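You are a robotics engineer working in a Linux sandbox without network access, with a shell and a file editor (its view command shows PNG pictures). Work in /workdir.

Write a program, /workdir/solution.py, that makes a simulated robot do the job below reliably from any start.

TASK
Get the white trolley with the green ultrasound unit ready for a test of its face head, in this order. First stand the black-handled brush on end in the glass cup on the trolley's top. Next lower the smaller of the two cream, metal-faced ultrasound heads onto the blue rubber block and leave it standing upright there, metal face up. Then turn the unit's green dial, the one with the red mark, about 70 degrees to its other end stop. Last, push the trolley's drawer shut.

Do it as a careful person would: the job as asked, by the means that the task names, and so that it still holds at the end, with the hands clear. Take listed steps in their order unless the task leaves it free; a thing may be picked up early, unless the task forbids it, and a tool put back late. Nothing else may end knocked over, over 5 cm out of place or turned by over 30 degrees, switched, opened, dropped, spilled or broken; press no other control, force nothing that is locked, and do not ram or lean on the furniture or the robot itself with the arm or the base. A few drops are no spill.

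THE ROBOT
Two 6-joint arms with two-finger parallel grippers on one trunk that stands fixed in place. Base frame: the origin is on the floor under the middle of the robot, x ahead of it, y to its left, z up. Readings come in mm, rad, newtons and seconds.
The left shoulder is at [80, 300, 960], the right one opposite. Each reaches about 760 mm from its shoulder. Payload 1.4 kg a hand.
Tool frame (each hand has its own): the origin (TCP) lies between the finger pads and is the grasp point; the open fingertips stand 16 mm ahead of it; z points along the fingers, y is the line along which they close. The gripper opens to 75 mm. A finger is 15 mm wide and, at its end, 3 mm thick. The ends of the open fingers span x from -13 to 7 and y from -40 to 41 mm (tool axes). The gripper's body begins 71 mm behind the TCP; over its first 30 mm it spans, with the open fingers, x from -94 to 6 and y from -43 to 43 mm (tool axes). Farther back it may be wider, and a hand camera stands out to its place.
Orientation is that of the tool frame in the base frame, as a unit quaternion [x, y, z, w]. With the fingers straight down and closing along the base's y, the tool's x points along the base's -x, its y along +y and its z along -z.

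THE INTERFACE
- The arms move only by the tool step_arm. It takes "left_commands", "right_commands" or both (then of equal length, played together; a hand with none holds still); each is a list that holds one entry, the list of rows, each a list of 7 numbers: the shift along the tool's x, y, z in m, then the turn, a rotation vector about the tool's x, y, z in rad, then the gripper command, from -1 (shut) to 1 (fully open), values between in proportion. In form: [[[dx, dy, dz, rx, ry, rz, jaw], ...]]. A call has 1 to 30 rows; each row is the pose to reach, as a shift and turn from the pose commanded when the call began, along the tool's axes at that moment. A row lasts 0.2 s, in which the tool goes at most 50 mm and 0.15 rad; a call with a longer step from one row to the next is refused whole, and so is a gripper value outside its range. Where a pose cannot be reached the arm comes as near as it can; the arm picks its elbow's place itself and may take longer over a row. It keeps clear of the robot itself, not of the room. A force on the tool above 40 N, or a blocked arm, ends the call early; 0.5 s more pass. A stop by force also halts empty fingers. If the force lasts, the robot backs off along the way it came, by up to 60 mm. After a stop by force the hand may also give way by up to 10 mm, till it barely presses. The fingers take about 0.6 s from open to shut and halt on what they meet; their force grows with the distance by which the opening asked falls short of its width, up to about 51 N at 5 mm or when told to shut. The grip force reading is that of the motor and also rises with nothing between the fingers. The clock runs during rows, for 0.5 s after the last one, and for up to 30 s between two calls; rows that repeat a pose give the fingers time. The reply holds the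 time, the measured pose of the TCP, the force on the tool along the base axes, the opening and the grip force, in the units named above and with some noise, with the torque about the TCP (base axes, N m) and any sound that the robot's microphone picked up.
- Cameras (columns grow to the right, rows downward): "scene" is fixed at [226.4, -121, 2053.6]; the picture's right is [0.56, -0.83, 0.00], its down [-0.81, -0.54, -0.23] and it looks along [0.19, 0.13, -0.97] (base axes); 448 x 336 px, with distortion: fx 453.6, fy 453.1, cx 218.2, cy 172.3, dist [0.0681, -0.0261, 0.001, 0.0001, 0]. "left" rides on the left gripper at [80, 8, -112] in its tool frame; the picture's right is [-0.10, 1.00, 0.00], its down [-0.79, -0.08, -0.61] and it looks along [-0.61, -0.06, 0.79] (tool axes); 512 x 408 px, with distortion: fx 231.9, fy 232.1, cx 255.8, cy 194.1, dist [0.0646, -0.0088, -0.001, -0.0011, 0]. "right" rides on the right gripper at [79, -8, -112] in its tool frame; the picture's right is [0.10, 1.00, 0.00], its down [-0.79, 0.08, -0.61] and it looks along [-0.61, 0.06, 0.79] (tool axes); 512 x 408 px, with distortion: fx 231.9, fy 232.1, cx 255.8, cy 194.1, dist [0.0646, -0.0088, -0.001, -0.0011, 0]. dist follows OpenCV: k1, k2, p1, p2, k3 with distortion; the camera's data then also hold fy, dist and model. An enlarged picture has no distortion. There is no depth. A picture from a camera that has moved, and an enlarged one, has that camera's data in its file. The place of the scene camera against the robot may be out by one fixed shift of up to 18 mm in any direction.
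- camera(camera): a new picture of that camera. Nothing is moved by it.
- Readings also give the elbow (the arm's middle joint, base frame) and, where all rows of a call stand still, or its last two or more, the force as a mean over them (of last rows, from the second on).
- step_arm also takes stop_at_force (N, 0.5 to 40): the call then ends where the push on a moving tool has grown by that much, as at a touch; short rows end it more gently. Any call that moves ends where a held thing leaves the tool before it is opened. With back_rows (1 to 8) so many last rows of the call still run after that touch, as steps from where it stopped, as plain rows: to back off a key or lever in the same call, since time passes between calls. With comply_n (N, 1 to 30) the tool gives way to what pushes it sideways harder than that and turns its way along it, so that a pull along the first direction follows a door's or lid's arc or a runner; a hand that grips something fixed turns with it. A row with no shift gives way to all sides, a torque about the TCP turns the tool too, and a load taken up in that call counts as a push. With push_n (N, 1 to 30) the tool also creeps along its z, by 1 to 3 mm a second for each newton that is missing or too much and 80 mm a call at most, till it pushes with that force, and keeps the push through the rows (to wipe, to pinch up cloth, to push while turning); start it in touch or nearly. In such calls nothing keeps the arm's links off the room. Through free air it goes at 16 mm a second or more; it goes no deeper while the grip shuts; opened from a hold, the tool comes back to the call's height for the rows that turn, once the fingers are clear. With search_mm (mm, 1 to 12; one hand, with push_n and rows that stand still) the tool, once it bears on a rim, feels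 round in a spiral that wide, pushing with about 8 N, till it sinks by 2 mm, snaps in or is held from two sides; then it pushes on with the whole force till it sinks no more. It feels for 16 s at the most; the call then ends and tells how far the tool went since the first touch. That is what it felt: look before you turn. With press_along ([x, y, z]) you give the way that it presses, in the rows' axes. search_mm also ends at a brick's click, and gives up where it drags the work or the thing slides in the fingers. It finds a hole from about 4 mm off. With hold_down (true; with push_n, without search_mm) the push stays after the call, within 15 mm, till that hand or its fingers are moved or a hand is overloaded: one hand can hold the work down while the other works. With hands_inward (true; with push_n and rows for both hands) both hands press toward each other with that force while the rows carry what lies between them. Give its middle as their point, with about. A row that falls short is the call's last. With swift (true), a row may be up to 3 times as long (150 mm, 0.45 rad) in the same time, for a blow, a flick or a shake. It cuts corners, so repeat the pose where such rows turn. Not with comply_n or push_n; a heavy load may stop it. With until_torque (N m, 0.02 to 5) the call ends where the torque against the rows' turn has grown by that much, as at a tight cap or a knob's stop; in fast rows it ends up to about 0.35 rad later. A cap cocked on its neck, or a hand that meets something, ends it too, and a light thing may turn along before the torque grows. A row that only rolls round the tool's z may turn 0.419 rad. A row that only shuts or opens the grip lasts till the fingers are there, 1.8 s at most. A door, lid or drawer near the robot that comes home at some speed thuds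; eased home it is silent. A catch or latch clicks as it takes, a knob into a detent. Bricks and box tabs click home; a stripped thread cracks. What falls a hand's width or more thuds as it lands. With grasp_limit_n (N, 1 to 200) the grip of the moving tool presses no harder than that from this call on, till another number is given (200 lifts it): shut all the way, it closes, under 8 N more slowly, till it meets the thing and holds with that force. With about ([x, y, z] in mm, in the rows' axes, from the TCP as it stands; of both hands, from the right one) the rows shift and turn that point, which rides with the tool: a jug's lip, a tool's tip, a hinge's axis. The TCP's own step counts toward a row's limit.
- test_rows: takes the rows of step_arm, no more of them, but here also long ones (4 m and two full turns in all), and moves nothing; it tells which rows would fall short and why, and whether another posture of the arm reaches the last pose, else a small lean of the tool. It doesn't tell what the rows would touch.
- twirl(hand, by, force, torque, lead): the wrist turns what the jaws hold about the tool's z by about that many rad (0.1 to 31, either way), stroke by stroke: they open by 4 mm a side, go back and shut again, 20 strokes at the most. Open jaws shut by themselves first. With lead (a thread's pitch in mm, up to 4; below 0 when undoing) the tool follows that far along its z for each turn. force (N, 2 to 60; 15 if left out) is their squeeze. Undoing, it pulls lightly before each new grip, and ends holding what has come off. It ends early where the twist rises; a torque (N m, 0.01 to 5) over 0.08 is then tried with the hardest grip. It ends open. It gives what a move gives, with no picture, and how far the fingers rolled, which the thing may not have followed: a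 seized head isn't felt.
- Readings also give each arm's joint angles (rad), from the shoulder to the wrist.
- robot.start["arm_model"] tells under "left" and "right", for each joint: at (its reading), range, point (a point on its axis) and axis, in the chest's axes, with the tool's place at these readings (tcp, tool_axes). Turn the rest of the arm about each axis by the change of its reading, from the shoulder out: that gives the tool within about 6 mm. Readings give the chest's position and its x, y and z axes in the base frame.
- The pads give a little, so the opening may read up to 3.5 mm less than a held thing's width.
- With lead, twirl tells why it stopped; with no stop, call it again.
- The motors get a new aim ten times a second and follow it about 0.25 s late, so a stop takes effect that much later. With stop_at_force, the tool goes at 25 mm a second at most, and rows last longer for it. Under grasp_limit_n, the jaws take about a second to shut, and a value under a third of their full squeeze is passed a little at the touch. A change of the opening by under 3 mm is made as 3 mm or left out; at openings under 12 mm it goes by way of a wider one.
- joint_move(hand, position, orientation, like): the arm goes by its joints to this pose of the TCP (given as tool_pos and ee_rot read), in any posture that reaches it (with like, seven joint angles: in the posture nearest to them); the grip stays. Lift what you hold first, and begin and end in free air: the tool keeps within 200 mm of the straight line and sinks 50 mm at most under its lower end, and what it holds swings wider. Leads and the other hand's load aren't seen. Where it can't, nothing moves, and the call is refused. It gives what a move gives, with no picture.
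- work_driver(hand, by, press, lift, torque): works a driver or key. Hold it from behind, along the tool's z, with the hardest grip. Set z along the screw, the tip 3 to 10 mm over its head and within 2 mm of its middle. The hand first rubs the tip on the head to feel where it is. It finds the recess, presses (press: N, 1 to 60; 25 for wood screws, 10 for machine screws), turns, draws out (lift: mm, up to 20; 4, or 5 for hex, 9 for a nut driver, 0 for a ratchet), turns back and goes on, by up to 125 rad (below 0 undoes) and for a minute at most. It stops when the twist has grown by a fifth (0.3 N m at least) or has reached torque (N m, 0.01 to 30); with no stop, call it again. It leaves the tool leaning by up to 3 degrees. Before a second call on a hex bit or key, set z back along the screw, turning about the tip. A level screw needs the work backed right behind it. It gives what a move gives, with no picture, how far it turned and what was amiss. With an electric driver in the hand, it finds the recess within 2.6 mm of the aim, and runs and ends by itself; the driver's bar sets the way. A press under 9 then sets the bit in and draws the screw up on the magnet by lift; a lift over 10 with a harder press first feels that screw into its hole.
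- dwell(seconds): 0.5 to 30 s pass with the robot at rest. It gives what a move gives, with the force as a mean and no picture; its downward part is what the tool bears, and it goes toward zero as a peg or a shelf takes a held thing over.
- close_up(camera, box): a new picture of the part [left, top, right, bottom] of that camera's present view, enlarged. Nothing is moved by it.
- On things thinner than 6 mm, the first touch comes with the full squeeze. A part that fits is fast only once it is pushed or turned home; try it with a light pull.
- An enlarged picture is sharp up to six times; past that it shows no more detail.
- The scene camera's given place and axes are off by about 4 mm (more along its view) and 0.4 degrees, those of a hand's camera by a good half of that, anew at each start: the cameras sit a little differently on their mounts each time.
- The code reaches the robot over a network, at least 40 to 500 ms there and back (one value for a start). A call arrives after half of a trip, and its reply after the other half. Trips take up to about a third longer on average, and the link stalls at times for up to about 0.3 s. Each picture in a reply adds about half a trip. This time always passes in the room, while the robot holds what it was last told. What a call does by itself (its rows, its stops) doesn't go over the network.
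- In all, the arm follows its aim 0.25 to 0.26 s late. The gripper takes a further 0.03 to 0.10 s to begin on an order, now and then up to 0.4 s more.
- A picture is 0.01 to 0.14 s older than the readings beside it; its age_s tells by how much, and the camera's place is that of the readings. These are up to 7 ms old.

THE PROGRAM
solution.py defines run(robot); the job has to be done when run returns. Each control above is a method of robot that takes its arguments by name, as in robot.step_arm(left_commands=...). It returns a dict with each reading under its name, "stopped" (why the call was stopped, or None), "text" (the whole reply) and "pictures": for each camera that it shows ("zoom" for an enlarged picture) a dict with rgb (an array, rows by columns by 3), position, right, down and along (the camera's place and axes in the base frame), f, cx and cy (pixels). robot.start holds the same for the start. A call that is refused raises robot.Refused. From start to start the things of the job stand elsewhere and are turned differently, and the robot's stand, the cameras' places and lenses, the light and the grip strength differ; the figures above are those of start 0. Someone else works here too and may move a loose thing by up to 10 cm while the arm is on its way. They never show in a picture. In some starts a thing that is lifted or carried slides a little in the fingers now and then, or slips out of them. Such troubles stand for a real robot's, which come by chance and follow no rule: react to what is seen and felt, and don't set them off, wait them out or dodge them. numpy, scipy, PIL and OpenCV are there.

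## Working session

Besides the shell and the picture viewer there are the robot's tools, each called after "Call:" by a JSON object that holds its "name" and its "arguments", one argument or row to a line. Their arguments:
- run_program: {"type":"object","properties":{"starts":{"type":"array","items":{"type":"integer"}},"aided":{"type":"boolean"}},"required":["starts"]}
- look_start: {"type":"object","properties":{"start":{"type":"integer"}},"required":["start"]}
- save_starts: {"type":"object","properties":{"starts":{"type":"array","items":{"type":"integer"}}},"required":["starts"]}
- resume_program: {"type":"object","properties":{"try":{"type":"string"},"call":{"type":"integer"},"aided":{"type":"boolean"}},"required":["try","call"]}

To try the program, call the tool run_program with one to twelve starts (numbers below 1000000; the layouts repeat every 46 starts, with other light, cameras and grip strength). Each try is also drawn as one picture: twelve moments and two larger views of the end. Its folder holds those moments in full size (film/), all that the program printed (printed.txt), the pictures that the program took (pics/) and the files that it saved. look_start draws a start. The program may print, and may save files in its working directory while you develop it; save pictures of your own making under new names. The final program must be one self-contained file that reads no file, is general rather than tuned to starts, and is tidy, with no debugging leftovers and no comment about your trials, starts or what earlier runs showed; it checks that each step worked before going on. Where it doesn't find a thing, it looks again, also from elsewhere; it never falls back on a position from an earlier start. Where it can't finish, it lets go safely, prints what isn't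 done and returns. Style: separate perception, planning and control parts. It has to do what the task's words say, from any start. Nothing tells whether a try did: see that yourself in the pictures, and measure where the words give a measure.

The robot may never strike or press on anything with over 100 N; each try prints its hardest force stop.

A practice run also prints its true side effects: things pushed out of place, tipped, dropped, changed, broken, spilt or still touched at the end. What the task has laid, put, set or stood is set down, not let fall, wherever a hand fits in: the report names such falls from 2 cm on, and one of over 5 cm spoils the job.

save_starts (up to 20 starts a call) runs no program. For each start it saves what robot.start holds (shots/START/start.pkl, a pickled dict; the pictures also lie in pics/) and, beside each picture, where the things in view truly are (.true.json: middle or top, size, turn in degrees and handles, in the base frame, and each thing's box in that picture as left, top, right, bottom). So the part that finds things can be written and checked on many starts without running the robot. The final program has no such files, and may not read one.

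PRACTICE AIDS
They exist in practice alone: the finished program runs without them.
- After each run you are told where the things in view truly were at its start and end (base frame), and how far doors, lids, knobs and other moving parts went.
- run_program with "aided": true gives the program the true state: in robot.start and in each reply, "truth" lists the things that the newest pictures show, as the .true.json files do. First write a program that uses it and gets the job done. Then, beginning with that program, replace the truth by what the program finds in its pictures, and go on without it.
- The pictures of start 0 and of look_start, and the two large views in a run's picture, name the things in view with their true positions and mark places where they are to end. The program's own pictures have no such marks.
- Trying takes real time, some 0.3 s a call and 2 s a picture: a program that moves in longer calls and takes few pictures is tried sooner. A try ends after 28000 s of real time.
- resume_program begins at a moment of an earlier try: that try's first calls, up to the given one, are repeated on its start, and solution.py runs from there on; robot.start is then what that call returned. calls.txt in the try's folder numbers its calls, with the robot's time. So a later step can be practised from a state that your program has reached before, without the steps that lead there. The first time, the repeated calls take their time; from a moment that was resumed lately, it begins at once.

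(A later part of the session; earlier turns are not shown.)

```bash
cd /workdir && cat src/4_things.py src/5_planning.py
```

```text
# ======================================================================================================================
# Perception: the things, found by matching coloured shapes
# ======================================================================================================================

def ramp(value, none, full):
    return np.clip((value - none) / (full - none), 0, 1)


class View:
    """A picture whose camera pose is known, read as how well each pixel fits each named tint."""

    def __init__(self, picture, camera, white=None):
        picture.pose, self.picture, self.eye = camera, picture, camera[:3, 3]
        self.rays = picture.rays(np.dstack(np.meshgrid(*[np.arange(n) for n in picture.size])), camera)
        entry = ray_entry(self.eye, self.rays, SOLIDS)
        solid, depth = entry.argmin(-1), entry.min(-1)
        shown = depth < picture.cover
        self.depth = np.minimum(picture.cover, depth).astype(np.float32)
        self.before_unit = (shown & (solid == 0)).astype(np.float32)
        pale = picture.colour[shown & (solid >= 1) & (solid <= 4)]
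        if white is None or len(pale) > 2000:
            pale = pale if len(pale) > 100 else picture.colour.reshape(-1, 3)
            white = np.median(pale[pale[:, 0] >= np.percentile(pale[:, 0], 60)], 0)
        self.white, self.tints = white, {}

    def behind(self, boxes):
        """The same view, with what lies behind these boxes left out."""
        view = copy.copy(self)
        if len(boxes):
            view.depth = np.minimum(self.depth, ray_entry(self.eye, self.rays, boxes).min(-1)).astype(np.float32)
        return view

    def tint(self, name):
        if name not in self.tints:
            light, green, blue = np.moveaxis(self.picture.colour - self.white, 2, 0)
            tinged = ramp(green, .025, .06)
            self.tints[name] = {
                'plain': lambda: (1 - tinged) * ramp(np.abs(blue + .02), .2, .1) * ramp(light, -1.2, -.8),
                'metal': lambda: (1 - tinged * .6) * ramp(blue, .3, .2),
                'sage': lambda: tinged * ramp(np.abs(blue), .2, .1),
                'blue': lambda: ramp(blue, .12, .26),
                'amber': lambda: ramp(blue, -.1, -.2) * ramp(green, -.035, -.01) * ramp(light, -.2, -.4),
                'clear': lambda: 1 - self.tint('amber'),
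                'gold': lambda: ramp(blue, -.15, -.32) * ramp(green, .025, .055),
                'hair': lambda: ramp(blue, -.06, -.14) * ramp(light, -.8, -.5),
                'dark': lambda: ramp(self.hollows(light), .15, .55) * (1 - tinged) * ramp(blue, -.45, -.25),
                'black': lambda: ramp(light, -.5, -1.),
                'bottle': lambda: ramp(green, .06, .14),
                'red': lambda: ramp(blue, -.15, -.4) * ramp(green, .12, .04)}[name]().astype(np.float32)
        return self.tints[name]

    def hollows(self, light):
        """How much darker each pixel is than its surroundings, for things up to a finger wide."""
        near = np.percentile(self.depth[self.depth > 0], 10)
        size = int(np.clip(26 * self.picture.f / near, 7, 90)) | 1
        return cv2.morphologyEx(light, cv2.MORPH_BLACKHAT, np.ones((size, size), np.uint8))

    def compare(self, shape, poses, most):
        """Per pose and patch: area that faces the camera, area in view, area of the right tint, and evidence."""
        eyes, sums = carry(inverse(poses), [self.eye]), []
        for name, points, normals, area in shape:
            stride = max(round(sum(len(patch[1]) for patch in shape) / most), 1)
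            points, normals = points[::stride], normals[::stride]
            pixels, depth = self.picture.project(points, inverse(poses) @ self.picture.pose)
            front = np.maximum((normals * unit(eyes - points)).sum(-1), 0) * area * stride
            shown = front * (sample(self.depth, pixels, False) > depth - 6) * (depth > 20)
            right = shown * sample(self.tint(name), pixels)
            telling = 1.
            if name in ('sage', 'plain', 'metal'):
                before_unit = sample(self.before_unit, pixels)
                telling = 1 - before_unit if name == 'sage' else before_unit
            sums.append([front.sum(-1), shown.sum(-1), right.sum(-1), (right * (1 + telling) - shown).sum(-1)])
        return np.array(sums)


class Match:
    """The pose of a shape that best explains some views, out of a family of poses."""

    def __init__(self, views, shape, place, candidates, steps, rng):
        def evidence(values, most):
            parts = np.array_split(values, len(values) * most // 400000 + 1)
            return np.concatenate([weights @ [view.compare(shape, place(*part.T), most)[:, 3].sum(0) for view in views]
                                   for part in parts])

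        middle = place(*candidates.T)[:, :3, 3].mean(0)
        weights = np.array([1 / (1 + (length(view.eye - middle) / 350) ** 2) for view in views])
        scores, results = evidence(candidates, 250), []
        for _ in range(3):
            values = candidates[scores.argmax()]
            scores[(np.abs(candidates - values) < 3.5 * np.array(steps)).all(1)] = -np.inf
            for scale in (1, .6, .3, .15):
                tries = values + rng.normal(size=(30 * len(steps) + 20, len(steps))) * steps * scale
                values = tries[np.argsort(-evidence(tries, 1200))[:6]].mean(0)
            results.append((evidence(values[None], 5000)[0], values))
        self.evidence, self.values = max(results, key=lambda result: result[0])
        self.pose = place(*self.values)
        sums = np.array([view.compare(shape, self.pose[None], 5000)[..., 0] for view in views])
        tints = np.array([patch[0] for patch in shape])
        front, shown, right = np.stack([sums[:, tints == name, :3].sum(1) for name in dict.fromkeys(tints)], 1).T
        self.shown = (shown / (front + 1e-6)).max(1)
        self.fit = right @ weights / (shown @ weights + 1e-6)

    def sure(self, shown, fit):
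        """Whether enough of each tint is in view, and enough of that looks right."""
        return bool((self.shown >= shown).all() and (self.fit >= fit).all())


def standing(x, y, yaw=0., z=TOP):
    return shift(x, y, z) @ spin(Z, yaw)


def free_spots(step, radius):
    """Places on the trolley's top, beside or before the unit, for the middle of a thing."""
    spots = grid(np.arange(BOARD[0], BOARD[1], step), np.arange(BOARD[2], BOARD[3], step))
    return spots[(spots[:, X] < UNIT[0] - radius) | (spots[:, Y] < UNIT[2] - radius)]


def find_head(views, rng, z=TOP):
    return Match(views, HEAD, lambda x, y: standing(x, y, 0., z), free_spots(5, 15), (4, 4), rng)


def find_cup(views, rng):
    return Match(views, CUP, standing, free_spots(8, 25), (6, 6), rng)


def find_block(views, rng):
    spots = free_spots(10, 35)
    candidates = np.concatenate([np.c_[spots, np.full(len(spots), yaw * DEG)] for yaw in (-30, 0, 30)])
    return Match(views, BLOCK, standing, candidates, (7, 7, 10 * DEG), rng)


def brush_at(x, y, z, yaw, rise):
    """The brush with its ferrule at a point and its bristles pointing that way."""
    return shift(x, y, z) @ spin(Z, yaw) @ spin(Y, np.pi / 2 - rise) @ shift(z=-FERRULE)


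def gold_rays(view):
    """Rays from the camera to the largest golden patches."""
    _, _, stats, middles = cv2.connectedComponentsWithStats((view.tint('gold') > .5).astype(np.uint8))
    largest = 1 + np.argsort(-stats[1:, cv2.CC_STAT_AREA])[:8]
    return view.picture.rays(middles[largest], view.picture.pose)


def find_lying_brush(views, rng, z=TOP + 5):
    spots = [view.eye + ray * (z - view.eye[Z]) / ray[Z] for view in views for ray in gold_rays(view) if ray[Z] < 0]
    candidates = [(*spot[:2], yaw * DEG) for spot in spots or [(0, 0)] for yaw in range(0, 360, 2)]
    return Match(views, BRUSH, lambda x, y, yaw: brush_at(x, y, z, yaw, 0.), np.array(candidates), (3, 3, 2 * DEG), rng)


def find_held(views, shape, tool, held, rng):
    """A thing between the fingers, which may have slid along the pads and pivoted on them."""
    def place(x, y, z, turn):
        return tool @ shift(x, y, z + 8) @ spin(Y, turn) @ shift(z=-8) @ held

    candidates = grid(np.arange(-24, 25, 4), [0], np.arange(-8, 25, 4), np.arange(-30, 31, 3) * DEG)
    return Match(views, shape, place, candidates, (3, 1, 3, 2 * DEG), rng)


def find_standing_brush(views, cup, bristles_down, rng):
    """The brush with one end on the cup's floor."""
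    def place(x, y, lean_x, lean_y):
        return cup @ shift(x, y, CUP_FLOOR + 2) @ spin(Y, lean_x) @ spin(X, -lean_y) @ brush_end(bristles_down)

    leans = grid(*[np.arange(-36, 37, 3) * DEG] * 2)
    candidates = np.concatenate([np.c_[-k * unit(leans), leans] for k in (10, 22)])
    return Match(views, BRUSH, place, candidates, (4, 4, 2 * DEG, 2 * DEG), rng)


def brush_end(bristles_down):
    """The brush's frame moved to the end that goes into the cup."""
    return shift(z=BRUSH_LENGTH) @ spin(X, np.pi) if bristles_down else np.eye(4)


def on_front(point, turn=0.):
    """A frame on the trolley's front: z toward the viewer, y up and then turned clockwise."""
    return pose(place=point) @ spin(X, np.pi / 2) @ spin(Z, -turn)


def find_dial(views, rng):
    return Match(views, DIAL_KNOB, lambda x, z, turn: on_front(DIAL + vectors(x, 0, z), turn),
                 grid((-2, 0, 2), (-2, 0, 2), np.arange(-60, 61, 5) * DEG), (1, 1, 5 * DEG), rng)


def find_drawer(views, rng):
    return Match(views, DRAWER_KNOB, lambda out: on_front(KNOB - vectors(0, out, 0)), grid(np.arange(-6, 280, 2)), [2],
                 rng)


# ======================================================================================================================
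# Planning
# ======================================================================================================================

Plan = namedtuple('Plan', 'cost index tools joints clearance')


def post(x, y, low, high, radius, half=0.):
    """An obstacle: a box with its upright sides pushed out by a radius."""
    return [x - half, x + half, y - half, y + half, low, high, radius]


def obstacles(things, drawer):
    """What the arms keep clear of, by name, from the known poses of things and how far the drawer is out."""
    room = {
        'board': [[-280, 280, -14, 380, 0, TOP, 0]],
        'unit': [[-148, 238, 73, 309, TOP, 1033, 12], PANEL + [0]] + [post(b[X], 63, 846, 868, 0, 8) for b in BUTTONS],
        'dial': [[159, 181, 40, 59, 842, 864, 0]],
        'frame': [[-301, -280, -21, 385, 0, 825, 0], [280, 301, -21, 385, 0, 825, 0],
                  [-155, 235, 205, 290, 1033, 1195, 0], [-280, -160, 255, 380, TOP, 835, 0]],
        'drawer': [[-276, 276, DRAWER_FRONT[2] - drawer, -14, 637, 745, 0]],
        'knob': [[-15, 15, KNOB[Y] - drawer, -14, 693, 723, 0]],
        'surroundings': [[-3000, 3000, 430, 3000, 0, 3000, 0], [380, 3000, -3000, 3000, 0, 3000, 0],
                         [-3000, 3000, -3000, 3000, 0, 590, 0]]}
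    for name, frame in things.items():
        x, y, z = frame[:3, 3]
        if name == 'cup':
            room[name] = [post(x, y, z, z + CUP_HEIGHT, 32)]
        elif name == 'block':
            room[name] = [post(x, y, z, z + BLOCK_HEIGHT, 20, 28)]
        else:
            balls = carry_balls(frame, BRUSH_BALLS if name == 'brush' else HEAD_BALLS)
            room[name] = [post(x, y, z - r * .7, z + r * .7, r) for x, y, z, r in balls]
    return room


class Planner:
    """Reach, clearance and routes of one arm, in true joint angles and the trolley's frame."""

    def __init__(self, arm, calibration, room, others, opening=OPEN, load=np.zeros((0, 4))):
        self.arm, self.calibration, self.trolley = arm, calibration, calibration.trolley()
        self.names = np.array([name for name, solids in room.items() for _ in solids])
        self.solids = np.array([solid for solids in room.values() for solid in solids], np.float32)
        self.others = others
        fingers = finger_balls(opening)
        self.balls = LINK_BALLS + [np.concatenate([PALM_BALLS, fingers, load])]
        self.contact = np.r_[np.zeros(sum(map(len, LINK_BALLS)) + len(PALM_BALLS), bool), fingers[:, Z] > -35,
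                             np.ones(len(load), bool)]

    def tools(self, q):
        return inverse(self.trolley) @ self.arm.tool(q)

    def joints(self, tools):
        """Joint angles for tool poses, and how much (rad) is left to the nearest limit."""
        q, bend = self.arm.solve(self.trolley @ tools)
        read = q - self.calibration.offsets(self.arm.side)
        spare = np.minimum(np.minimum(q, read) - self.arm.low, self.arm.high - np.maximum(q, read)).min(-1)
        return q, np.minimum(spare - 0.04, (bend - 0.25) / 2)

    def body(self, q):
        """The arm's balls."""
        back = inverse(self.trolley)
        return np.concatenate([carry_balls(back @ link, b) for link, b in zip(self.arm.links(q), self.balls)], -2)

    def clearance(self, q, touching=()):
        """The least gap to anything; fingertips and load may meet what is named as touching."""
        balls = self.body(q).astype(np.float32)
        centres, radii = balls[..., :3], balls[..., 3]
        gaps = solid_gaps(centres, self.solids) - radii[..., None]
        gaps[..., np.outer(self.contact, np.isin(self.names, touching))] = 1e3
        arm_count, camera = len(LINK_BALLS[0]) + len(LINK_BALLS[1]), centres[..., sum(map(len, LINK_BALLS)), None, :]
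        own = length(centres[..., :arm_count, :] - camera) - radii[..., :arm_count] - PALM_BALLS[0, 3]
        bar = solid_gaps(carry(self.trolley, centres), np.array([SHOULDER_BAR + [0]]))[..., 0] - radii
        least = np.minimum(gaps.min((-1, -2)), np.minimum(own.min(-1) + 15, bar[..., 5:].min(-1)))
        if len(self.others):
            apart = length(centres[..., ::3, None, :] - self.others[:, :3].astype(np.float32)) - self.others[:, 3]
            least = np.minimum(least, (apart - radii[..., ::3, None]).min((-1, -2)) - 20)
        return least

    def best(self, paths, costs, least, ample, touching=()):
        """The cheapest of many tool paths that can be reached and stay clear; tight ones cost more."""
        q, spare = self.joints(paths)
        spare = np.where((np.abs(np.diff(q, axis=1)) < 0.7).all((1, 2)), spare.min(1), -1)
        costs = costs + 12 * np.maximum(0.15 - spare, 0)
        order, plan = np.argsort(np.where(spare > 0, costs, np.inf))[:min((spare > 0).sum(), 2400)], None
        for first in range(0, len(order), 60):
            batch = order[first:first + 60]
            if plan and costs[batch[0]] >= plan.cost:
                break
            clear = self.clearance(q[batch], touching).min(1)
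            total = np.where(clear > least, costs[batch] + 3 * ramp(clear, ample, least) ** 2, np.inf)
            k = total.argmin()
            if total[k] < (plan.cost if plan else np.inf):
                plan = Plan(total[k], batch[k], paths[batch[k]], q[batch[k]], clear[k])
        return plan

    def route(self, start, goal, margin, rng):
        """Joint waypoints from start to goal that keep the margin, except close to tight ends; None if none."""
        ends = np.array([start, goal])
        room = np.minimum(self.clearance(ends), margin) - 4

        def free(q):
            needed = np.minimum((room + 40 * length(q[:, None] - ends)).min(1), margin)
            return self.clearance(q) > needed

        def passable(a, b):
            q = np.linspace(a, b, int(np.abs(b - a).sum() / 0.04) + 2)
            return free(q[::6]).all() and free(q).all()

        if passable(start, goal):
            return ends
        away = np.repeat(self.tools(ends), 60, 0) @ shift(z=-rng.uniform(0, 120, 120))
        away, spare = self.joints(shift(*rng.normal((0, 0, 70), 50, (120, 3)).T) @ away)
        between = start + rng.uniform(size=(400, 6)) * (goal - start) + rng.normal(size=(400, 6)) * 0.45
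        nodes = np.r_[away[spare > 0], between[self.joints(self.tools(between))[1] > 0.05]]
        nodes = np.r_[ends, nodes[self.clearance(nodes) > margin][:160]]
        cost, checked = length((nodes[:, None] - nodes) * [1.5, 1.5, 1.2, .8, .8, .5]) + 0.15, set()
        for _ in range(600):
            before = dijkstra(cost, indices=1, return_predecessors=True)[1]
            if before[0] < 0:
                break
            way = [0]
            while way[-1] != 1:
                way.append(before[way[-1]])
            for a, b in zip(way, way[1:]):
                if (a, b) not in checked and not passable(nodes[a], nodes[b]):
                    cost[a, b] = cost[b, a] = np.inf
                    break
                checked.add((a, b))
            else:
                return nodes[way]
        return None


def solid_gaps(points, solids):
    """Signed distance of points from each obstacle."""
    out = [np.maximum(solids[:, 2 * k] - points[..., k, None], points[..., k, None] - solids[:, 2 * k + 1])
           for k in (X, Y, Z)]
    flat = np.hypot(np.maximum(out[X], 0), np.maximum(out[Y], 0)) + np.minimum(np.maximum(out[X], out[Y]), 0)
    flat -= solids[:, 6]
    return np.hypot(np.maximum(flat, 0), np.maximum(out[Z], 0)) + np.minimum(np.maximum(flat, out[Z]), 0)


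def in_sight(eyes, targets, boxes, balls):
    """For each eye and target: whether no box and no ball is between them."""
    rays = targets - eyes[:, None]
    seen = np.array([ray_entry(eye, ray, boxes).min(-1) > 0.97 for eye, ray in zip(eyes, rays)])
    to_balls = (balls[:, :3] - eyes[:, None])[:, None]
    along = np.clip((to_balls * rays[:, :, None]).sum(-1) / (rays ** 2).sum(-1)[..., None], 0, 1)
    return seen & (length(to_balls - along[..., None] * rays[:, :, None]) > balls[:, 3]).all(-1)


def plan_view(planner, now, targets, boxes, margin, avoid, rng, distance=(200, 420)):
    """A pose from which the hand's camera sees the targets past its own fingers, unlike the poses to avoid."""
    count, middle = 5000, targets.mean(0)
    azimuth, rise = rng.uniform(0, 2 * np.pi, count), rng.uniform(15 * DEG, 75 * DEG, count)
    back = vectors(np.cos(azimuth) * np.cos(rise), np.sin(azimuth) * np.cos(rise), np.sin(rise))
    cameras = facing(middle + back * rng.uniform(*distance, (count, 1)), -back, rng.normal(size=(count, 3)))
    cameras = cameras @ spin(X, -rng.uniform(18, 28, count) * DEG)
    tools = cameras @ inverse(planner.calibration.mount(planner.arm.side))
    q, spare = planner.joints(tools)
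    if not (spare > 0.05).any():
        return None
    cameras, tools, q = cameras[spare > 0.05], tools[spare > 0.05], q[spare > 0.05]

    def seen(points):
        local = carry(inverse(cameras), points)
        across, down = np.moveaxis(local[..., :2] / np.maximum(local[..., 2:], 1), -1, 0)
        framed = (np.abs(across) < 0.95) & (np.abs(down) < 0.75) & ((down < -0.17) | (np.abs(across) > 0.75))
        return (framed & in_sight(cameras[:, :3, 3], points, boxes, planner.others)).mean(1)

    marks = np.r_[grid(PANEL[:2], [55], PANEL[4:]), grid(UNIT[:2], [55], (790, 1030)), [[45, 50, 857]]]
    costs = 12 * (1 - seen(targets)) + 4 * (1 - seen(marks)) + 0.4 * length(q - now)
    costs += length(cameras[:, :3, 3] - middle) / 300
    for earlier in avoid:
        costs += 3 * np.exp(-length(q - earlier) ** 2 / 0.7)
    return planner.best(tools[:, None], costs, margin, margin + 15)


BRUSH_GRIP, BRUSH_OPENING, HEAD_OPENING, DIAL_OPENING = 108., 28., 70., 36.


def plan_brush_pick(planner, brush, bristles_down, tilt, flip):
    """Down onto a lying brush, the fingers tilted toward the end that goes into the cup."""
    lean = np.arange(-35, 36, 5) * DEG
    axis = brush @ brush_end(bristles_down) @ shift(z=BRUSH_GRIP)
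    axis = facing(axis[:3, 3], axis[:3, Z], -UP) @ spin(Z, lean)
    hand = spin(Y, np.pi / 2 + tilt) @ spin(Z, flip) @ shift(x=1, z=-FINGERTIP)
    lowest = carry(axis @ hand, grid((-8, 6), (-8, 8), [FINGERTIP]))[..., Z].min(1)
    grasps = axis @ shift(x=(lowest - axis[:, Z, 3] + 5) / np.cos(lean)) @ hand
    above = pose(place=70 * unit(UP - grasps[:, :3, Z])) @ grasps
    costs = (lean / (14 * DEG)) ** 2
    return planner.best(slide(above, grasps, 3), costs, 4, 20, ('board', 'brush', 'drawer'))


def plan_brush_place(planner, cup, held):
    """Down into the cup, to where the brush leans away from the block. Held: its lower end in the tool's frame."""
    azimuth, lean, roll = grid(np.arange(0, 181, 30), (6, 13, 20), np.arange(0, 360, 15)).T * DEG
    turn = spin(Z, azimuth) @ spin(Y, lean) @ spin(Z, roll)
    foot = cup @ spin(Z, azimuth) @ shift(x=-45 * np.tan(lean), z=CUP_FLOOR + 3)
    above = cup @ shift(z=CUP_HEIGHT + 30) @ turn @ inverse(held)
    inside = pose(place=foot[:, :3, 3]) @ turn @ inverse(held)
    paths = np.concatenate([slide(above, inside, 3), (inside @ shift(z=-60))[:, None]], 1)
    costs = ((azimuth - np.pi / 2) / (80 * DEG)) ** 2 + ((lean - 12 * DEG) / (10 * DEG)) ** 2
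    return planner.best(paths, costs, 4, 20)


def plan_brush(planners, brush, cup):
    """The arm, the end that goes down and the way to pick it up, such that it can then be put into the cup."""
    options = []
    for bristles_down in (False, True):
        for planner in planners:
            for tilt, flip in grid(np.arange(0, 41, 10) * DEG, (0, np.pi)):
                pick = plan_brush_pick(planner, brush, bristles_down, tilt, flip)
                if pick:
                    held = inverse(pick.tools[-1]) @ brush @ brush_end(bristles_down)
                    place = plan_brush_place(planner, cup, held)
                    if place:
                        cost = pick.cost + place.cost + (tilt / (35 * DEG)) ** 2 + 6 * bristles_down
                        options.append((cost, planner.arm.side, (bristles_down, tilt, flip), pick, place))
        if options and min(option[0] for option in options) < 7:
            break
    return min(options, key=lambda option: option[0])[1:] if options else None


def plan_head_carry(planner, head, block, held):
    """The upright head up, round the unit's corner, over the block and down on it, then the hand back."""
    turn = np.arange(-90, 91, 15) * DEG
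    start, goal = head[:3, 3], block[:3, 3] + BLOCK_HEIGHT * UP
    corner = np.array([min(start[X], UNIT[0] - 45), start[Y]])
    high = max(start[Z], goal[Z]) + 16
    stops = [(start, 0), ((*start[:2], high), 0), ((*corner, high), .5), ((*goal[:2], high), 1), (goal, 1)]
    yaw = np.arctan2(head[Y, X], head[X, X])
    paths = np.stack([shift(*place) @ spin(Z, yaw + turn * part) @ inverse(held) for place, part in stops], 1)
    paths = np.concatenate([paths, paths[:, -1:] @ shift(z=-75)], 1)
    return planner.best(paths, (turn / (70 * DEG)) ** 2, 5, 20, ('head',))


def plan_head(planners, head, block):
    """The arm and its way to take the standing head by its collar, such that it can then be set on the block."""
    azimuth, pitch, flip = grid(np.arange(0, 360, 15), (35, 45, 55, 65, 75), (0, 180)).T * DEG
    grasps = head @ shift(z=122) @ spin(Z, azimuth) @ spin(Y, np.pi / 2 + pitch) @ spin(Z, flip) @ shift(x=8, z=4)
    paths, options = slide(grasps @ shift(z=-85), grasps, 3), []
    for planner in planners:
        costs = ((pitch - 55 * DEG) / (25 * DEG)) ** 2
        for _ in range(8):
            pick = planner.best(paths, costs, 4, 20, ('head',))
            if not pick:
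                break
            costs[pick.index] = 1e3
            place = plan_head_carry(planner, head, block, inverse(pick.tools[-1]) @ head)
            if place:
                options.append((pick.cost + place.cost, planner.arm.side, pick, place))
    return min(options, key=lambda option: option[0])[1:] if options else None


def plan_dial(planner, wanted):
    """In to pinch the dial, a clockwise stroke about its axis, as long as wanted if that can be had, and out."""
    roll, tilt, stroke, bite = grid(np.arange(0, 360, 10) * DEG, np.arange(-60, 61, 10) * DEG,
                                    wanted * np.array([1, .7, .5, .35, .25]), (12, 8)).T
    reach = 7 * np.abs(np.sin(tilt)) * np.cos(tilt)
    hand = spin(X, np.pi) @ shift(z=bite - reach) @ spin(Y, tilt) @ shift(x=1, z=-FINGERTIP)
    turning = np.stack([on_front(DIAL, roll + stroke * part) @ hand for part in np.linspace(0, 1, 7)], 1)
    paths = np.concatenate([turning[:, :1] @ shift(z=-60), turning, turning[:, -1:] @ shift(z=-45)], 1)
    costs = (tilt / (25 * DEG)) ** 2 + 8 * (1 - stroke / wanted) + (12 - bite) / 4
    return planner.best(paths, costs, 2, 8, ('dial',))


def plan_drawer(planner, out):
    """Shut fingertips against the drawer's front, along with it and a little beyond its shut place."""
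    x, swing, pitch, roll = grid([-220, -150, -90, -45, 45, 90], np.arange(-60, 61, 15) * DEG,
                                 np.arange(0, 61, 15) * DEG, np.arange(0, 360, 45) * DEG).T
    shut = shift(x, DRAWER_FRONT[2], 705) @ spin(Z, swing) @ spin(X, -np.pi / 2 - pitch) @ spin(Z, roll)
    shut = shut @ shift(z=-FINGERTIP)
    slant = np.arccos(shut[:, Y, Z])
    costs = (slant / (35 * DEG)) ** 2 + (x / 150) ** 2
    costs += np.where(planner.joints(shift(y=50) @ shut)[1] > 0, 0, 5)
    costs += np.where(planner.joints(shift(y=-out - 40) @ shut)[1] > 0, 0, 1e3)
    return planner.best(slide(shift(y=-out - 40) @ shut, shut, 4), costs, 8, 25, ('drawer', 'board'))
```

```bash
cd /workdir && cat src/6_control.py src/7_job.py
```

```text
# ======================================================================================================================
# Control
# ======================================================================================================================

class Trouble(Exception):
    """A step can't be finished."""


class Setback(Exception):
    """An attempt at a step went wrong; another may follow."""


class Hand:
    """Moves one arm along true joint angles, allowing for what its readings miss and for its friction."""
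    FRICTION = np.array([0.2, 0.5, 0.48, 0.34, 0.38, 0.3]) * DEG
    ROW = np.array([0.14] * 3 + [46.] * 3)

    def __init__(self, robot, side, readings):
        self.robot, self.side, self.readings, self.arm = robot, side, readings, Arm(side)
        self.calibration, self.load = None, np.zeros((0, 4))
        self.way, self.trim, self.opening, self.moves = np.zeros(6), np.zeros(6), OPEN, 0
        self.aim, self.aim_known = self.read(), False

    def read_tool(self):
        turn = Rotation.from_quat(self.readings[self.side + '_ee_rot']).as_matrix()
        return pose(turn, self.readings[self.side + '_tool_pos'])

    def read(self):
        return self.arm.solve(self.read_tool())[0]

    def width(self):
        return self.readings[self.side + '_grip_width']

    def joints(self):
        return self.read() + self.calibration.bias(self.side, self.read(), self.way)

    def tool(self):
        return inverse(self.calibration.trolley()) @ self.arm.tool(self.joints())

    def command(self, q, way):
        """The aim that brings the arm to rest at true angles q when it arrives moving that way."""
        read = q - self.calibration.bias(self.side, q - self.calibration.offsets(self.side), way)
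        return np.clip(read + self.FRICTION * way + self.trim, self.arm.low + 0.005, self.arm.high - 0.005)

    def play(self, aims, **options):
        """Sends aims as rows. A stop leaves the arm's aim unknown and is a setback."""
        for first in range(0, len(aims), 30):
            steps = inverse(self.arm.tool(self.aim)) @ self.arm.tool(np.array(aims[first:first + 30]))
            jaw = np.full(len(steps), 2 * self.opening / OPEN - 1)
            rows = np.c_[steps[:, :3, 3] / 1000, Rotation.from_matrix(steps[:, :3, :3]).as_rotvec(), jaw]
            reply = self.robot.step_arm(**{self.side + '_commands': [rows.tolist()]}, **options)
            self.readings.update(reply)
            self.aim, self.moves = aims[first:first + 30][-1], self.moves + 1
            if reply['stopped']:
                self.aim, self.aim_known, self.trim = self.read(), False, np.zeros(6)
                raise Setback(f'the {self.side} arm was stopped: {reply["stopped"]}')

    def rows(self, aims, pace):
        """Rows along a fine line of aims, eased in and out; pace 1 is the fastest that a row allows."""
        tools = self.arm.tool(aims)
        steps = difference(tools[1:], tools[:-1]) / self.ROW
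        effort = np.max([length(steps[:, :3]), length(steps[:, 3:]), np.abs(np.diff(aims, axis=0)).max(1) / 0.16], 0)
        done = np.r_[0, np.cumsum(effort + 1e-9)]
        count = int(done[-1] / pace) + 3
        speed = np.minimum(np.minimum(np.arange(count) + 1, count - np.arange(count)) / 2, 1)
        return list(np.stack([np.interp(np.cumsum(speed) / speed.sum() * done[-1], done, a) for a in aims.T], 1))

    def follow(self, waypoints, pace, corners=False, **options):
        """Moves through true joint waypoints, slowing down at each if they are corners."""
        rows, before, aim = [], self.joints(), self.aim
        for leg in np.reshape(waypoints, (-1, 1, 6)) if corners else [waypoints]:
            points = np.r_[[before], leg]
            fine = np.concatenate([np.linspace(a, b, int(np.abs(b - a).max() / 0.01) + 3)[1:]
                                   for a, b in zip(points, points[1:])])
            ways = []
            for q in fine:
                self.way, before = np.clip(self.way + (q - before) / (0.1 * DEG), -1, 1), q
                ways.append(self.way)
            aims = self.command(fine, np.array(ways))
            rows += self.rows(np.concatenate([np.linspace(aim, aims[0], 5), aims]), pace)
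            aim = aims[-1]
        self.play(rows + [aim], **options)

    def settle(self, q, tolerance):
        """Corrects the aim until the tool is at true angles q."""
        for _ in range(4):
            miss = difference(self.arm.tool(q), self.arm.tool(self.joints()))
            if length(miss[3:]) < tolerance and length(miss[:3]) < tolerance * 0.6 * DEG:
                break
            error = q - self.joints()
            way = np.where(np.abs(error) > 0.06 * DEG, np.sign(error), self.way)
            self.trim = np.clip(self.trim + np.where(way == self.way, 0.9, 0.3) * error, -3 * DEG, 3 * DEG)
            self.way = way
            self.play(self.rows(np.linspace(self.aim, self.command(q, way), 5), 0.5))

    def line(self, goal, pace, tolerance=None, **options):
        """Moves the tool straight to a pose in the trolley's frame, or through several."""
        stops = np.concatenate([[self.tool()], np.reshape(goal, (-1, 4, 4))])
        tools = np.concatenate([slide(a, b, 8)[1:] for a, b in zip(stops, stops[1:])])
        q, bend = self.arm.solve(self.calibration.trolley() @ tools)
        if bend.min() < -0.02 or np.abs(np.diff(np.r_[[self.joints()], q], axis=0)).max() > 0.5:
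            raise Setback(f'the {self.side} arm cannot go straight there')
        self.follow(q, pace, **options)
        if tolerance:
            self.settle(q[-1], tolerance)

    def grip(self, opening, force=None):
        self.opening = opening
        self.play([self.aim] * 3, **({'grasp_limit_n': force} if force else {}))
        return self.width()

    def rise(self):
        """From the start: up and back, away from whatever is under the fingers."""
        tool = self.read_tool()
        self.play(self.rows(self.arm.solve(slide(tool, shift(x=-80, z=130) @ tool, 20))[0], 0.6))

    def restate_aim(self):
        """Gives the arm its present aim as an absolute pose, since rows count from the aim."""
        if not self.aim_known:
            tool = self.arm.tool(self.aim)
            try:
                self.readings.update(self.robot.joint_move(
                    hand=self.side, position=tool[:3, 3].tolist(),
                    orientation=Rotation.from_matrix(tool[:3, :3]).as_quat().tolist(),
                    like=list(self.readings[self.side + '_joint angles'])))
            except self.robot.Refused:
                return
            self.aim_known, self.moves = True, self.moves + 1

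    def body(self, forearm_only=False):
        """The balls that make up the arm, in the trolley's frame."""
        back = inverse(self.calibration.trolley())
        parts = LINK_BALLS + ([] if forearm_only else [np.r_[PALM_BALLS, finger_balls(self.width())]])
        return np.concatenate([carry_balls(back @ link, b) for link, b in zip(self.arm.links(self.joints()), parts)])


class Eyes:
    """Takes pictures, keeps the calibration up with them and turns them into views."""

    def __init__(self, robot, hands, rng):
        self.robot, self.hands, self.rng = robot, hands, rng
        self.lenses = robot.start['pictures']
        self.mounts = {side: inverse(hand.read_tool()) @ given_pose(self.lenses[side]) for side, hand in hands.items()}
        self.mounts['scene'] = given_pose(self.lenses['scene'])
        self.calibration, self.placed, self.white, self.aligned = None, {}, {}, dict.fromkeys(self.mounts, 0)

    def state(self, name):
        return (None, None) if name == 'scene' else (self.hands[name].read(), self.hands[name].way)

    def window(self, name, camera, point, span):
        """The box of the camera's picture that holds all within span of a point; None if the point is outside."""
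        lens, local = self.lenses[name], carry(inverse(camera), [point])[0]
        size, slope = np.array(lens['rgb'].shape[1::-1]), local[:2] / max(local[Z], 1)
        bent = 1 + np.polyval(np.r_[lens.get('dist', [0, 0])[1::-1], 0], min(slope @ slope, 3))
        middle = slope * bent * lens['f'] + (lens['cx'], lens['cy'])
        if local[Z] < 40 or (np.abs(middle - size / 2) > size * 0.62).any():
            return None
        half = size * np.clip(span * lens['f'] / local[Z] / size[1] * np.hypot(1, length(slope)), 1 / 12, 0.5)
        middle = np.clip(middle, half, size - half)
        return np.r_[middle - half, middle + half].round().astype(int).tolist()

    def shoot(self, name, box=None):
        box = box or [0, 0, *self.lenses[name]['rgb'].shape[1::-1]]
        return Picture(self.robot.close_up(camera=name, box=box)['pictures']['zoom'])

    def mask(self, name, picture, camera):
        """Marks what the robot itself hides."""
        picture.conceal(camera, np.concatenate([hand.body(side == name) for side, hand in self.hands.items()]))
        if name != 'scene':
            finger = np.array(FINGER_HULL) + (0, self.hands[name].width() / 2, 0)
            picture.conceal(self.calibration.mount(name), np.zeros((0, 4)), [PALM_HULL, finger, finger * (1, -1, 1)])

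    def use(self, trolley):
        self.calibration = Calibration(trolley, {side: hand.arm for side, hand in self.hands.items()}, self.mounts)
        for hand in self.hands.values():
            hand.calibration = self.calibration

    def fit(self, name, picture):
        """Aligns a picture with the trolley; a good fit adds to the calibration."""
        guess, doubt = self.calibration.predict(name, *self.state(name))
        self.mask(name, picture, guess)
        camera, information, count, share = align(picture, guess, doubt, self.rng)
        good = count > 25 and share > 0.42
        if good:
            self.calibration.add(name, *self.state(name), camera, information)
            self.aligned[name] += 1
        return (camera if good else guess), count * good

    def find_trolley(self):
        wide, found = self.shoot('scene'), []
        for trolley in guess_trolley(wide):
            self.use(trolley)
            wide.cover[:] = 1e4
            camera, count = self.fit('scene', wide)
            found.append((count, self.calibration.trolley()))
        count, trolley = max(found, key=lambda entry: entry[0], default=(0, None))
        if count:
            self.use(trolley)
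            camera = self.calibration.predict('scene')[0]
            picture = self.shoot('scene', self.window('scene', camera, (0, 130, 900), 360))
            camera, _ = self.fit('scene', picture)
            self.placed['scene'], self.white['scene'] = (0, camera), View(picture, camera).white
        return count > 0

    def view(self, name, point, span):
        """A fresh view of the surroundings of a point, or None if this camera isn't turned there."""
        moves = 0 if name == 'scene' else self.hands[name].moves
        box = self.window(name, self.calibration.predict(name, *self.state(name))[0], point, span)
        if box is None:
            return None
        if self.placed.get(name, [None])[0] != moves:
            picture = self.shoot(name)
            camera, count = self.fit(name, picture)
            if not self.aligned[name]:
                return None
            view = View(picture, camera, self.white.get(name))
            self.placed[name], self.white[name] = (moves, camera), view.white
            if box[2] - box[0] > 0.6 * picture.size[0]:
                return view
        picture, camera = self.shoot(name, box), self.placed[name][1]
        self.mask(name, picture, camera)
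        return View(picture, camera, self.white[name])

    def views(self, point, span, names=('left', 'right', 'scene')):
        return [view for view in (self.view(name, point, span) for name in names) if view]


# ======================================================================================================================
# The job
# ======================================================================================================================

STRIP = np.array([[-230, 200, 850], [-230, 100, 805], [-190, 10, 890], [-190, 10, 790]])
LEDGE = np.array([[-120, 20, 770], [0, 20, 770], [120, 20, 770], [230, 20, 770]])
LOOKS = {'head': (find_head, (0, .3, .2), (.6, .6, .5)), 'block': (find_block, .3, .75),
         'cup': (find_cup, (.35, 0), (.6, 0)), 'brush': (find_lying_brush, (.25, .5, 0), (.6, .35, 0))}
HEIGHTS = {'head': 90, 'block': 30, 'cup': 60, 'brush': 100}


class Job:
    def __init__(self, robot):
        self.rng, readings = np.random.default_rng(0), dict(robot.start)
        self.hands = {side: Hand(robot, side, readings) for side in ('left', 'right')}
        self.eyes = Eyes(robot, self.hands, self.rng)
        self.things, self.drawer, self.stood = {}, 150., {side: [] for side in self.hands}
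        self.bristles_down = False

    # ---- moving about

    def other(self, hand):
        return self.hands['left' if hand.side == 'right' else 'right']

    def planner(self, hand, opening=None, alone=False, also=np.zeros((0, 4))):
        others = np.r_[np.zeros((0, 4)) if alone else self.other(hand).body()[::2], also]
        room = obstacles(self.things, self.drawer)
        if 'head' not in self.things and not len(hand.load):
            room['unseen'] = [[-280, 280, -15, 260, TOP, TOP + HEAD_HEIGHT, 0]]
        return Planner(hand.arm, self.eyes.calibration, room, others, hand.width() if opening is None else opening,
                       hand.load)

    def margin(self, hand):
        return (55, 35, 25)[min(self.eyes.aligned[hand.side], 2)]

    def travel(self, hand, goal, pace=0.85):
        hand.restate_aim()
        planner = self.planner(hand)
        for margin in (self.margin(hand), self.margin(hand) - 12):
            route = planner.route(hand.joints(), goal, margin, self.rng)
            if route is not None:
                hand.trim = np.zeros(6)
                return hand.follow(route[1:], pace, corners=True)
        raise Setback(f'no way for the {hand.side} arm')

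    def sights(self, but=None):
        """Boxes round the known things, as they block the view."""
        sizes = {'head': (20, HEAD_HEIGHT), 'block': (42, BLOCK_HEIGHT), 'cup': (26, CUP_HEIGHT)}
        return [post(*frame[:3, 3], frame[Z, 3] + sizes[name][1], 0, sizes[name][0])[:6]
                for name, frame in self.things.items() if name != but and name in sizes]

    def take_post(self, hand, targets, but=None, also=np.zeros((0, 4)), fresh=True, distance=(200, 420)):
        """Brings a hand to where its camera sees the targets."""
        plan = plan_view(self.planner(hand, also=also), hand.joints(), np.array(targets, float),
                         np.r_[SOLIDS, np.reshape(self.sights(but), (-1, 6))], self.margin(hand) + 5,
                         self.stood[hand.side][-4:] if fresh else [], self.rng, distance)
        if plan:
            self.stood[hand.side].append(plan.joints[0])
            self.travel(hand, plan.joints[0])
        return plan is not None

    def stand_by(self, hand, plans, targets):
        """Puts the other hand out of the way of these plans, where it can watch the targets."""
        planner = self.planner(hand)
        swept = np.concatenate([planner.body(plan.joints[[0, -2]])[:, ::4].reshape(-1, 4) for plan in plans])
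        self.take_post(self.other(hand), targets, also=swept + [0, 0, 0, 15], fresh=False, distance=(300, 560))

    # ---- looking

    def middle(self, name):
        return carry(self.things[name], [(0, 0, HEIGHTS[name])])[0]

    def spot(self, name, views):
        finder, shown, fit = LOOKS[name]
        match = finder([view.behind(self.sights(name)) for view in views], self.rng) if views else None
        if match and match.sure(shown, fit):
            self.things[name] = match.pose
            return True
        return False

    def locate(self, name):
        """Finds a thing afresh, from other places too if need be."""
        for attempt in range(6):
            targets = [self.middle(name)] if name in self.things else LEDGE if name == 'brush' else STRIP
            if self.spot(name, self.eyes.views(np.mean(targets, 0), 170 if attempt < 2 else 300)):
                return self.things[name]
            free = [hand for hand in self.hands.values() if not len(hand.load)]
            self.take_post(free[attempt % len(free)], targets, name)
        raise Trouble(f'the {name} was not found')

    def measure(self, finder, point, span, shown, fit, hand):
        """Reads a part of the trolley, from other places too if need be."""
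        for attempt in range(4):
            views = [view.behind(self.sights()) for view in self.eyes.views(point, span)]
            match = finder(views, self.rng) if views else None
            if match and match.sure(shown, fit):
                return match
            self.take_post(hand, [point], distance=(160, 350))
        raise Trouble('a part of the trolley could not be seen')

    def read_dial(self, hand):
        return self.measure(find_dial, DIAL, 40, (.5, .9), (.7, .45), hand).values[2]

    def read_drawer(self, hand):
        self.drawer = self.measure(find_drawer, KNOB - (0, self.drawer, 0), 130, .6, .7, hand).values[0]
        return self.drawer

    def survey(self):
        """Finds the trolley, lets each arm learn its errors from several views of it, and finds the things."""
        for hand in self.hands.values():
            hand.rise()
        if not self.eyes.find_trolley():
            raise Trouble('the trolley was not found')
        views = []
        for hand in self.hands.values():
            for targets in [np.r_[STRIP[2:], LEDGE], STRIP, LEDGE] * 2:
                if self.eyes.aligned[hand.side] < 3 and self.take_post(hand, targets, distance=(220, 520)):
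                    views += self.eyes.views(targets.mean(0), 1000, [hand.side])
                    self.spot('head', views)
        for name in LOOKS:
            if not self.spot(name, views):
                self.locate(name)
        match = find_drawer(views, self.rng)
        if match.sure(.6, .7):
            self.drawer = match.values[0]

    # ---- the steps

    def close_in(self, hand, name, pick, replan, gaps):
        """Comes up to a thing in stages, looking at it anew from each; returns the grasp for where it now is."""
        self.travel(hand, pick.joints[0])
        for gap in gaps:
            before = self.things[name]
            if not self.spot(name, self.eyes.views(self.middle(name), 170, [hand.side])):
                raise Setback(f'the {name} is not where it was')
            change = difference(self.things[name], before)
            if length(carry(self.things[name], [(0, 0, 110)]) - carry(before, [(0, 0, 110)]))[0] > 12 or length(change[:3]) > 8 * DEG:
                raise Setback(f'the {name} has been moved')
            pick = replan(pick, before)
            if gap:
                hand.line(slide(pick[-1], pick[0], 100)[gap], 0.35, 1.2)
        return pick

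    def check_hold(self, hand, name, low, high):
        if not low < hand.width() < high:
            raise Setback(f'the {name} is not in the fingers')

    def stand_brush(self):
        brush, cup = self.locate('brush'), self.things['cup']
        planners = [self.planner(hand, BRUSH_OPENING, alone=True) for hand in self.hands.values()]
        plan = plan_brush(planners, brush, cup)
        if not plan:
            raise Trouble('the brush is out of reach')
        side, manner, pick, place = plan
        hand, self.bristles_down = self.hands[side], manner[0]
        self.stand_by(hand, [pick, place], [self.middle('cup'), self.middle('cup') + 90 * UP])
        hand.grip(BRUSH_OPENING)

        def replan(tools, before):
            better = plan_brush_pick(self.planner(hand), self.things['brush'], *manner)
            return better.tools if better else self.things['brush'] @ inverse(before) @ getattr(tools, 'tools', tools)

        tools = self.close_in(hand, 'brush', pick, replan, (25, 0))
        hand.line(shift(z=-4) @ tools[-1], 0.15)
        hand.grip(0, 30)
        self.check_hold(hand, 'brush', 4, 14)
        held = inverse(tools[-1]) @ self.things.pop('brush')
        hand.load = carry_balls(held, BRUSH_BALLS)
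        hand.line([shift(z=8) @ tools[-1], tools[0]], 0.3)
        self.check_hold(hand, 'brush', 4, 14)
        end = brush_end(self.bristles_down)
        place = plan_brush_place(self.planner(hand, BRUSH_OPENING), self.things['cup'], held @ end)
        if not place:
            raise Trouble('the cup is out of reach')
        self.travel(hand, place.joints[0], 0.5)
        self.check_hold(hand, 'brush', 4, 14)
        self.spot('cup', self.eyes.views(self.middle('cup'), 170))
        match = find_held(self.eyes.views(hand.tool()[:3, 3], 130), BRUSH, hand.tool(), held, self.rng)
        if match.sure((.3, 0, 0), (.6, 0, 0)):
            held = inverse(hand.tool()) @ match.pose
        hand.load = carry_balls(held, BRUSH_BALLS)
        place = plan_brush_place(self.planner(hand, BRUSH_OPENING), self.things['cup'], held @ end)
        if not place:
            raise Trouble('the cup is out of reach')
        self.travel(hand, place.joints[0], 0.4)
        hand.settle(place.joints[0], 2)
        hand.line(place.tools[-2], 0.25, 2.5)
        hand.grip(BRUSH_OPENING + 10)
        hand.load = np.zeros((0, 4))
        hand.line(place.tools[-1], 0.3)
        match = find_standing_brush(self.eyes.views(self.middle('cup') + 50 * UP, 150), self.things['cup'], self.bristles_down, self.rng)
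        self.things['brush'] = match.pose
        if not match.sure((.2, 0, 0), (.4, 0, 0)):
            raise Setback('the brush is not standing in the cup')

    def set_head(self):
        head, block = self.locate('head'), self.things['block']
        plan = plan_head([self.planner(hand, HEAD_OPENING, alone=True) for hand in self.hands.values()], head, block)
        if not plan:
            raise Trouble('the head is out of reach')
        side, pick, place = plan
        hand = self.hands[side]
        self.stand_by(hand, [pick, place], [self.middle('head'), self.middle('block') + 10 * UP])
        hand.grip(HEAD_OPENING)
        tools = self.close_in(hand, 'head', pick, lambda t, before: self.things['head'] @ inverse(before) @ getattr(t, 'tools', t), (50, 0))
        hand.line(tools[-1], 0.25, 1.2)
        hand.grip(0, 35)
        self.check_hold(hand, 'head', 42, 54)
        head = self.things.pop('head')
        held = inverse(tools[-1]) @ head
        hand.load = carry_balls(held, HEAD_BALLS)
        place = plan_head_carry(self.planner(hand, HEAD_OPENING), head, self.things['block'], held)
        if not place:
            raise Trouble('the block is out of reach')
        hand.line(place.tools[1], 0.25)
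        self.check_hold(hand, 'head', 42, 54)
        hand.line(place.tools[2:4], 0.3, 2)
        self.check_hold(hand, 'head', 42, 54)
        views = self.eyes.views(hand.tool()[:3, 3] - 60 * UP, 150)
        match = find_held(views, HEAD, hand.tool(), held, self.rng)
        hand.line(shift(z=-3) @ place.tools[4], 0.12)
        hand.grip(HEAD_OPENING)
        hand.load = np.zeros((0, 4))
        hand.line(hand.tool() @ shift(z=-75), 0.3)
        match = find_head(self.eyes.views(place.tools[4][:3, 3] - 40 * UP, 150), self.rng, TOP + BLOCK_HEIGHT)
        self.things['head'] = match.pose
        if not match.sure(*LOOKS['head'][1:]):
            raise Setback('the head is not standing on the block')

    def turn_dial(self):
        plans = [(plan_dial(self.planner(hand, DIAL_OPENING, alone=True), 2 * DIAL_STOP + 18 * DEG), hand)
                 for hand in self.hands.values()]
        plans = [entry for entry in plans if entry[0]]
        if not plans:
            raise Trouble('the dial is out of reach')
        plan, hand = min(plans, key=lambda entry: entry[0].cost)
        self.stand_by(hand, [plan], [DIAL])
        hand.grip(DIAL_OPENING)
        self.travel(hand, plan.joints[0])
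        self.read_dial(hand)
        hand.line(plan.tools[1] @ shift(z=-20), 0.3, 1.2)
        self.eyes.views(DIAL, 1000, [hand.side])
        hand.line(plan.tools[1], 0.15, 1.2)
        hand.grip(0, 30)
        self.check_hold(hand, 'dial', 16, 26)
        hand.line(plan.tools[2:-1], 0.5)
        hand.grip(DIAL_OPENING)
        hand.line(plan.tools[-1], 0.25)
        if self.read_dial(hand) < DIAL_STOP - 8 * DEG:
            raise Setback('the dial is not at its stop')

    def shut_drawer(self):
        out, self.drawer = self.drawer, 0.
        plans = [(plan_drawer(self.planner(hand, 0, alone=True), out), hand) for hand in self.hands.values()]
        plans, self.drawer = [entry for entry in plans if entry[0]], out
        if not plans:
            raise Trouble('the drawer is out of reach')
        plan, hand = min(plans, key=lambda entry: entry[0].cost)
        self.stand_by(hand, [plan], [KNOB])
        hand.grip(0, 20)
        self.travel(hand, plan.joints[0])
        beyond = 6
        for _ in range(5):
            hand.line(shift(y=beyond) @ plan.tools[-1], 0.25)
            short = plan.tools[-1][Y, 3] - hand.tool()[Y, 3]
            if short < 1:
                break
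            beyond += min(short + 3, 15)
        hand.line(shift(y=-50) @ plan.tools[-1], 0.3)
        self.drawer = 0.
        if self.read_drawer(hand) > 4:
            raise Setback('the drawer is not shut')

    def let_go(self):
        for hand in self.hands.values():
            if hand.opening < 1:
                hand.grip(BRUSH_OPENING if hand.width() < 20 else OPEN)
                hand.load = np.zeros((0, 4))
                hand.line(hand.tool() @ shift(z=-50), 0.3)


def run(robot):
    job = Job(robot)
    steps = [('find the things', job.survey), ('stand the brush in the cup', job.stand_brush),
             ('set the face head on the block', job.set_head), ('turn the dial', job.turn_dial),
             ('shut the drawer', job.shut_drawer)]
    try:
        while steps:
            for attempt in range(3):
                try:
                    steps[0][1]()
                    break
                except Setback as setback:
                    print(f'{steps[0][0]}: {setback}')
                    job.let_go()
            else:
                raise Trouble('no attempt worked')
            steps.pop(0)
        print('The job is done.')
    except (Trouble, Setback, robot.Refused) as trouble:
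        print(f'Stopped: {trouble}. Not done:', '; '.join(name for name, _ in steps))
```

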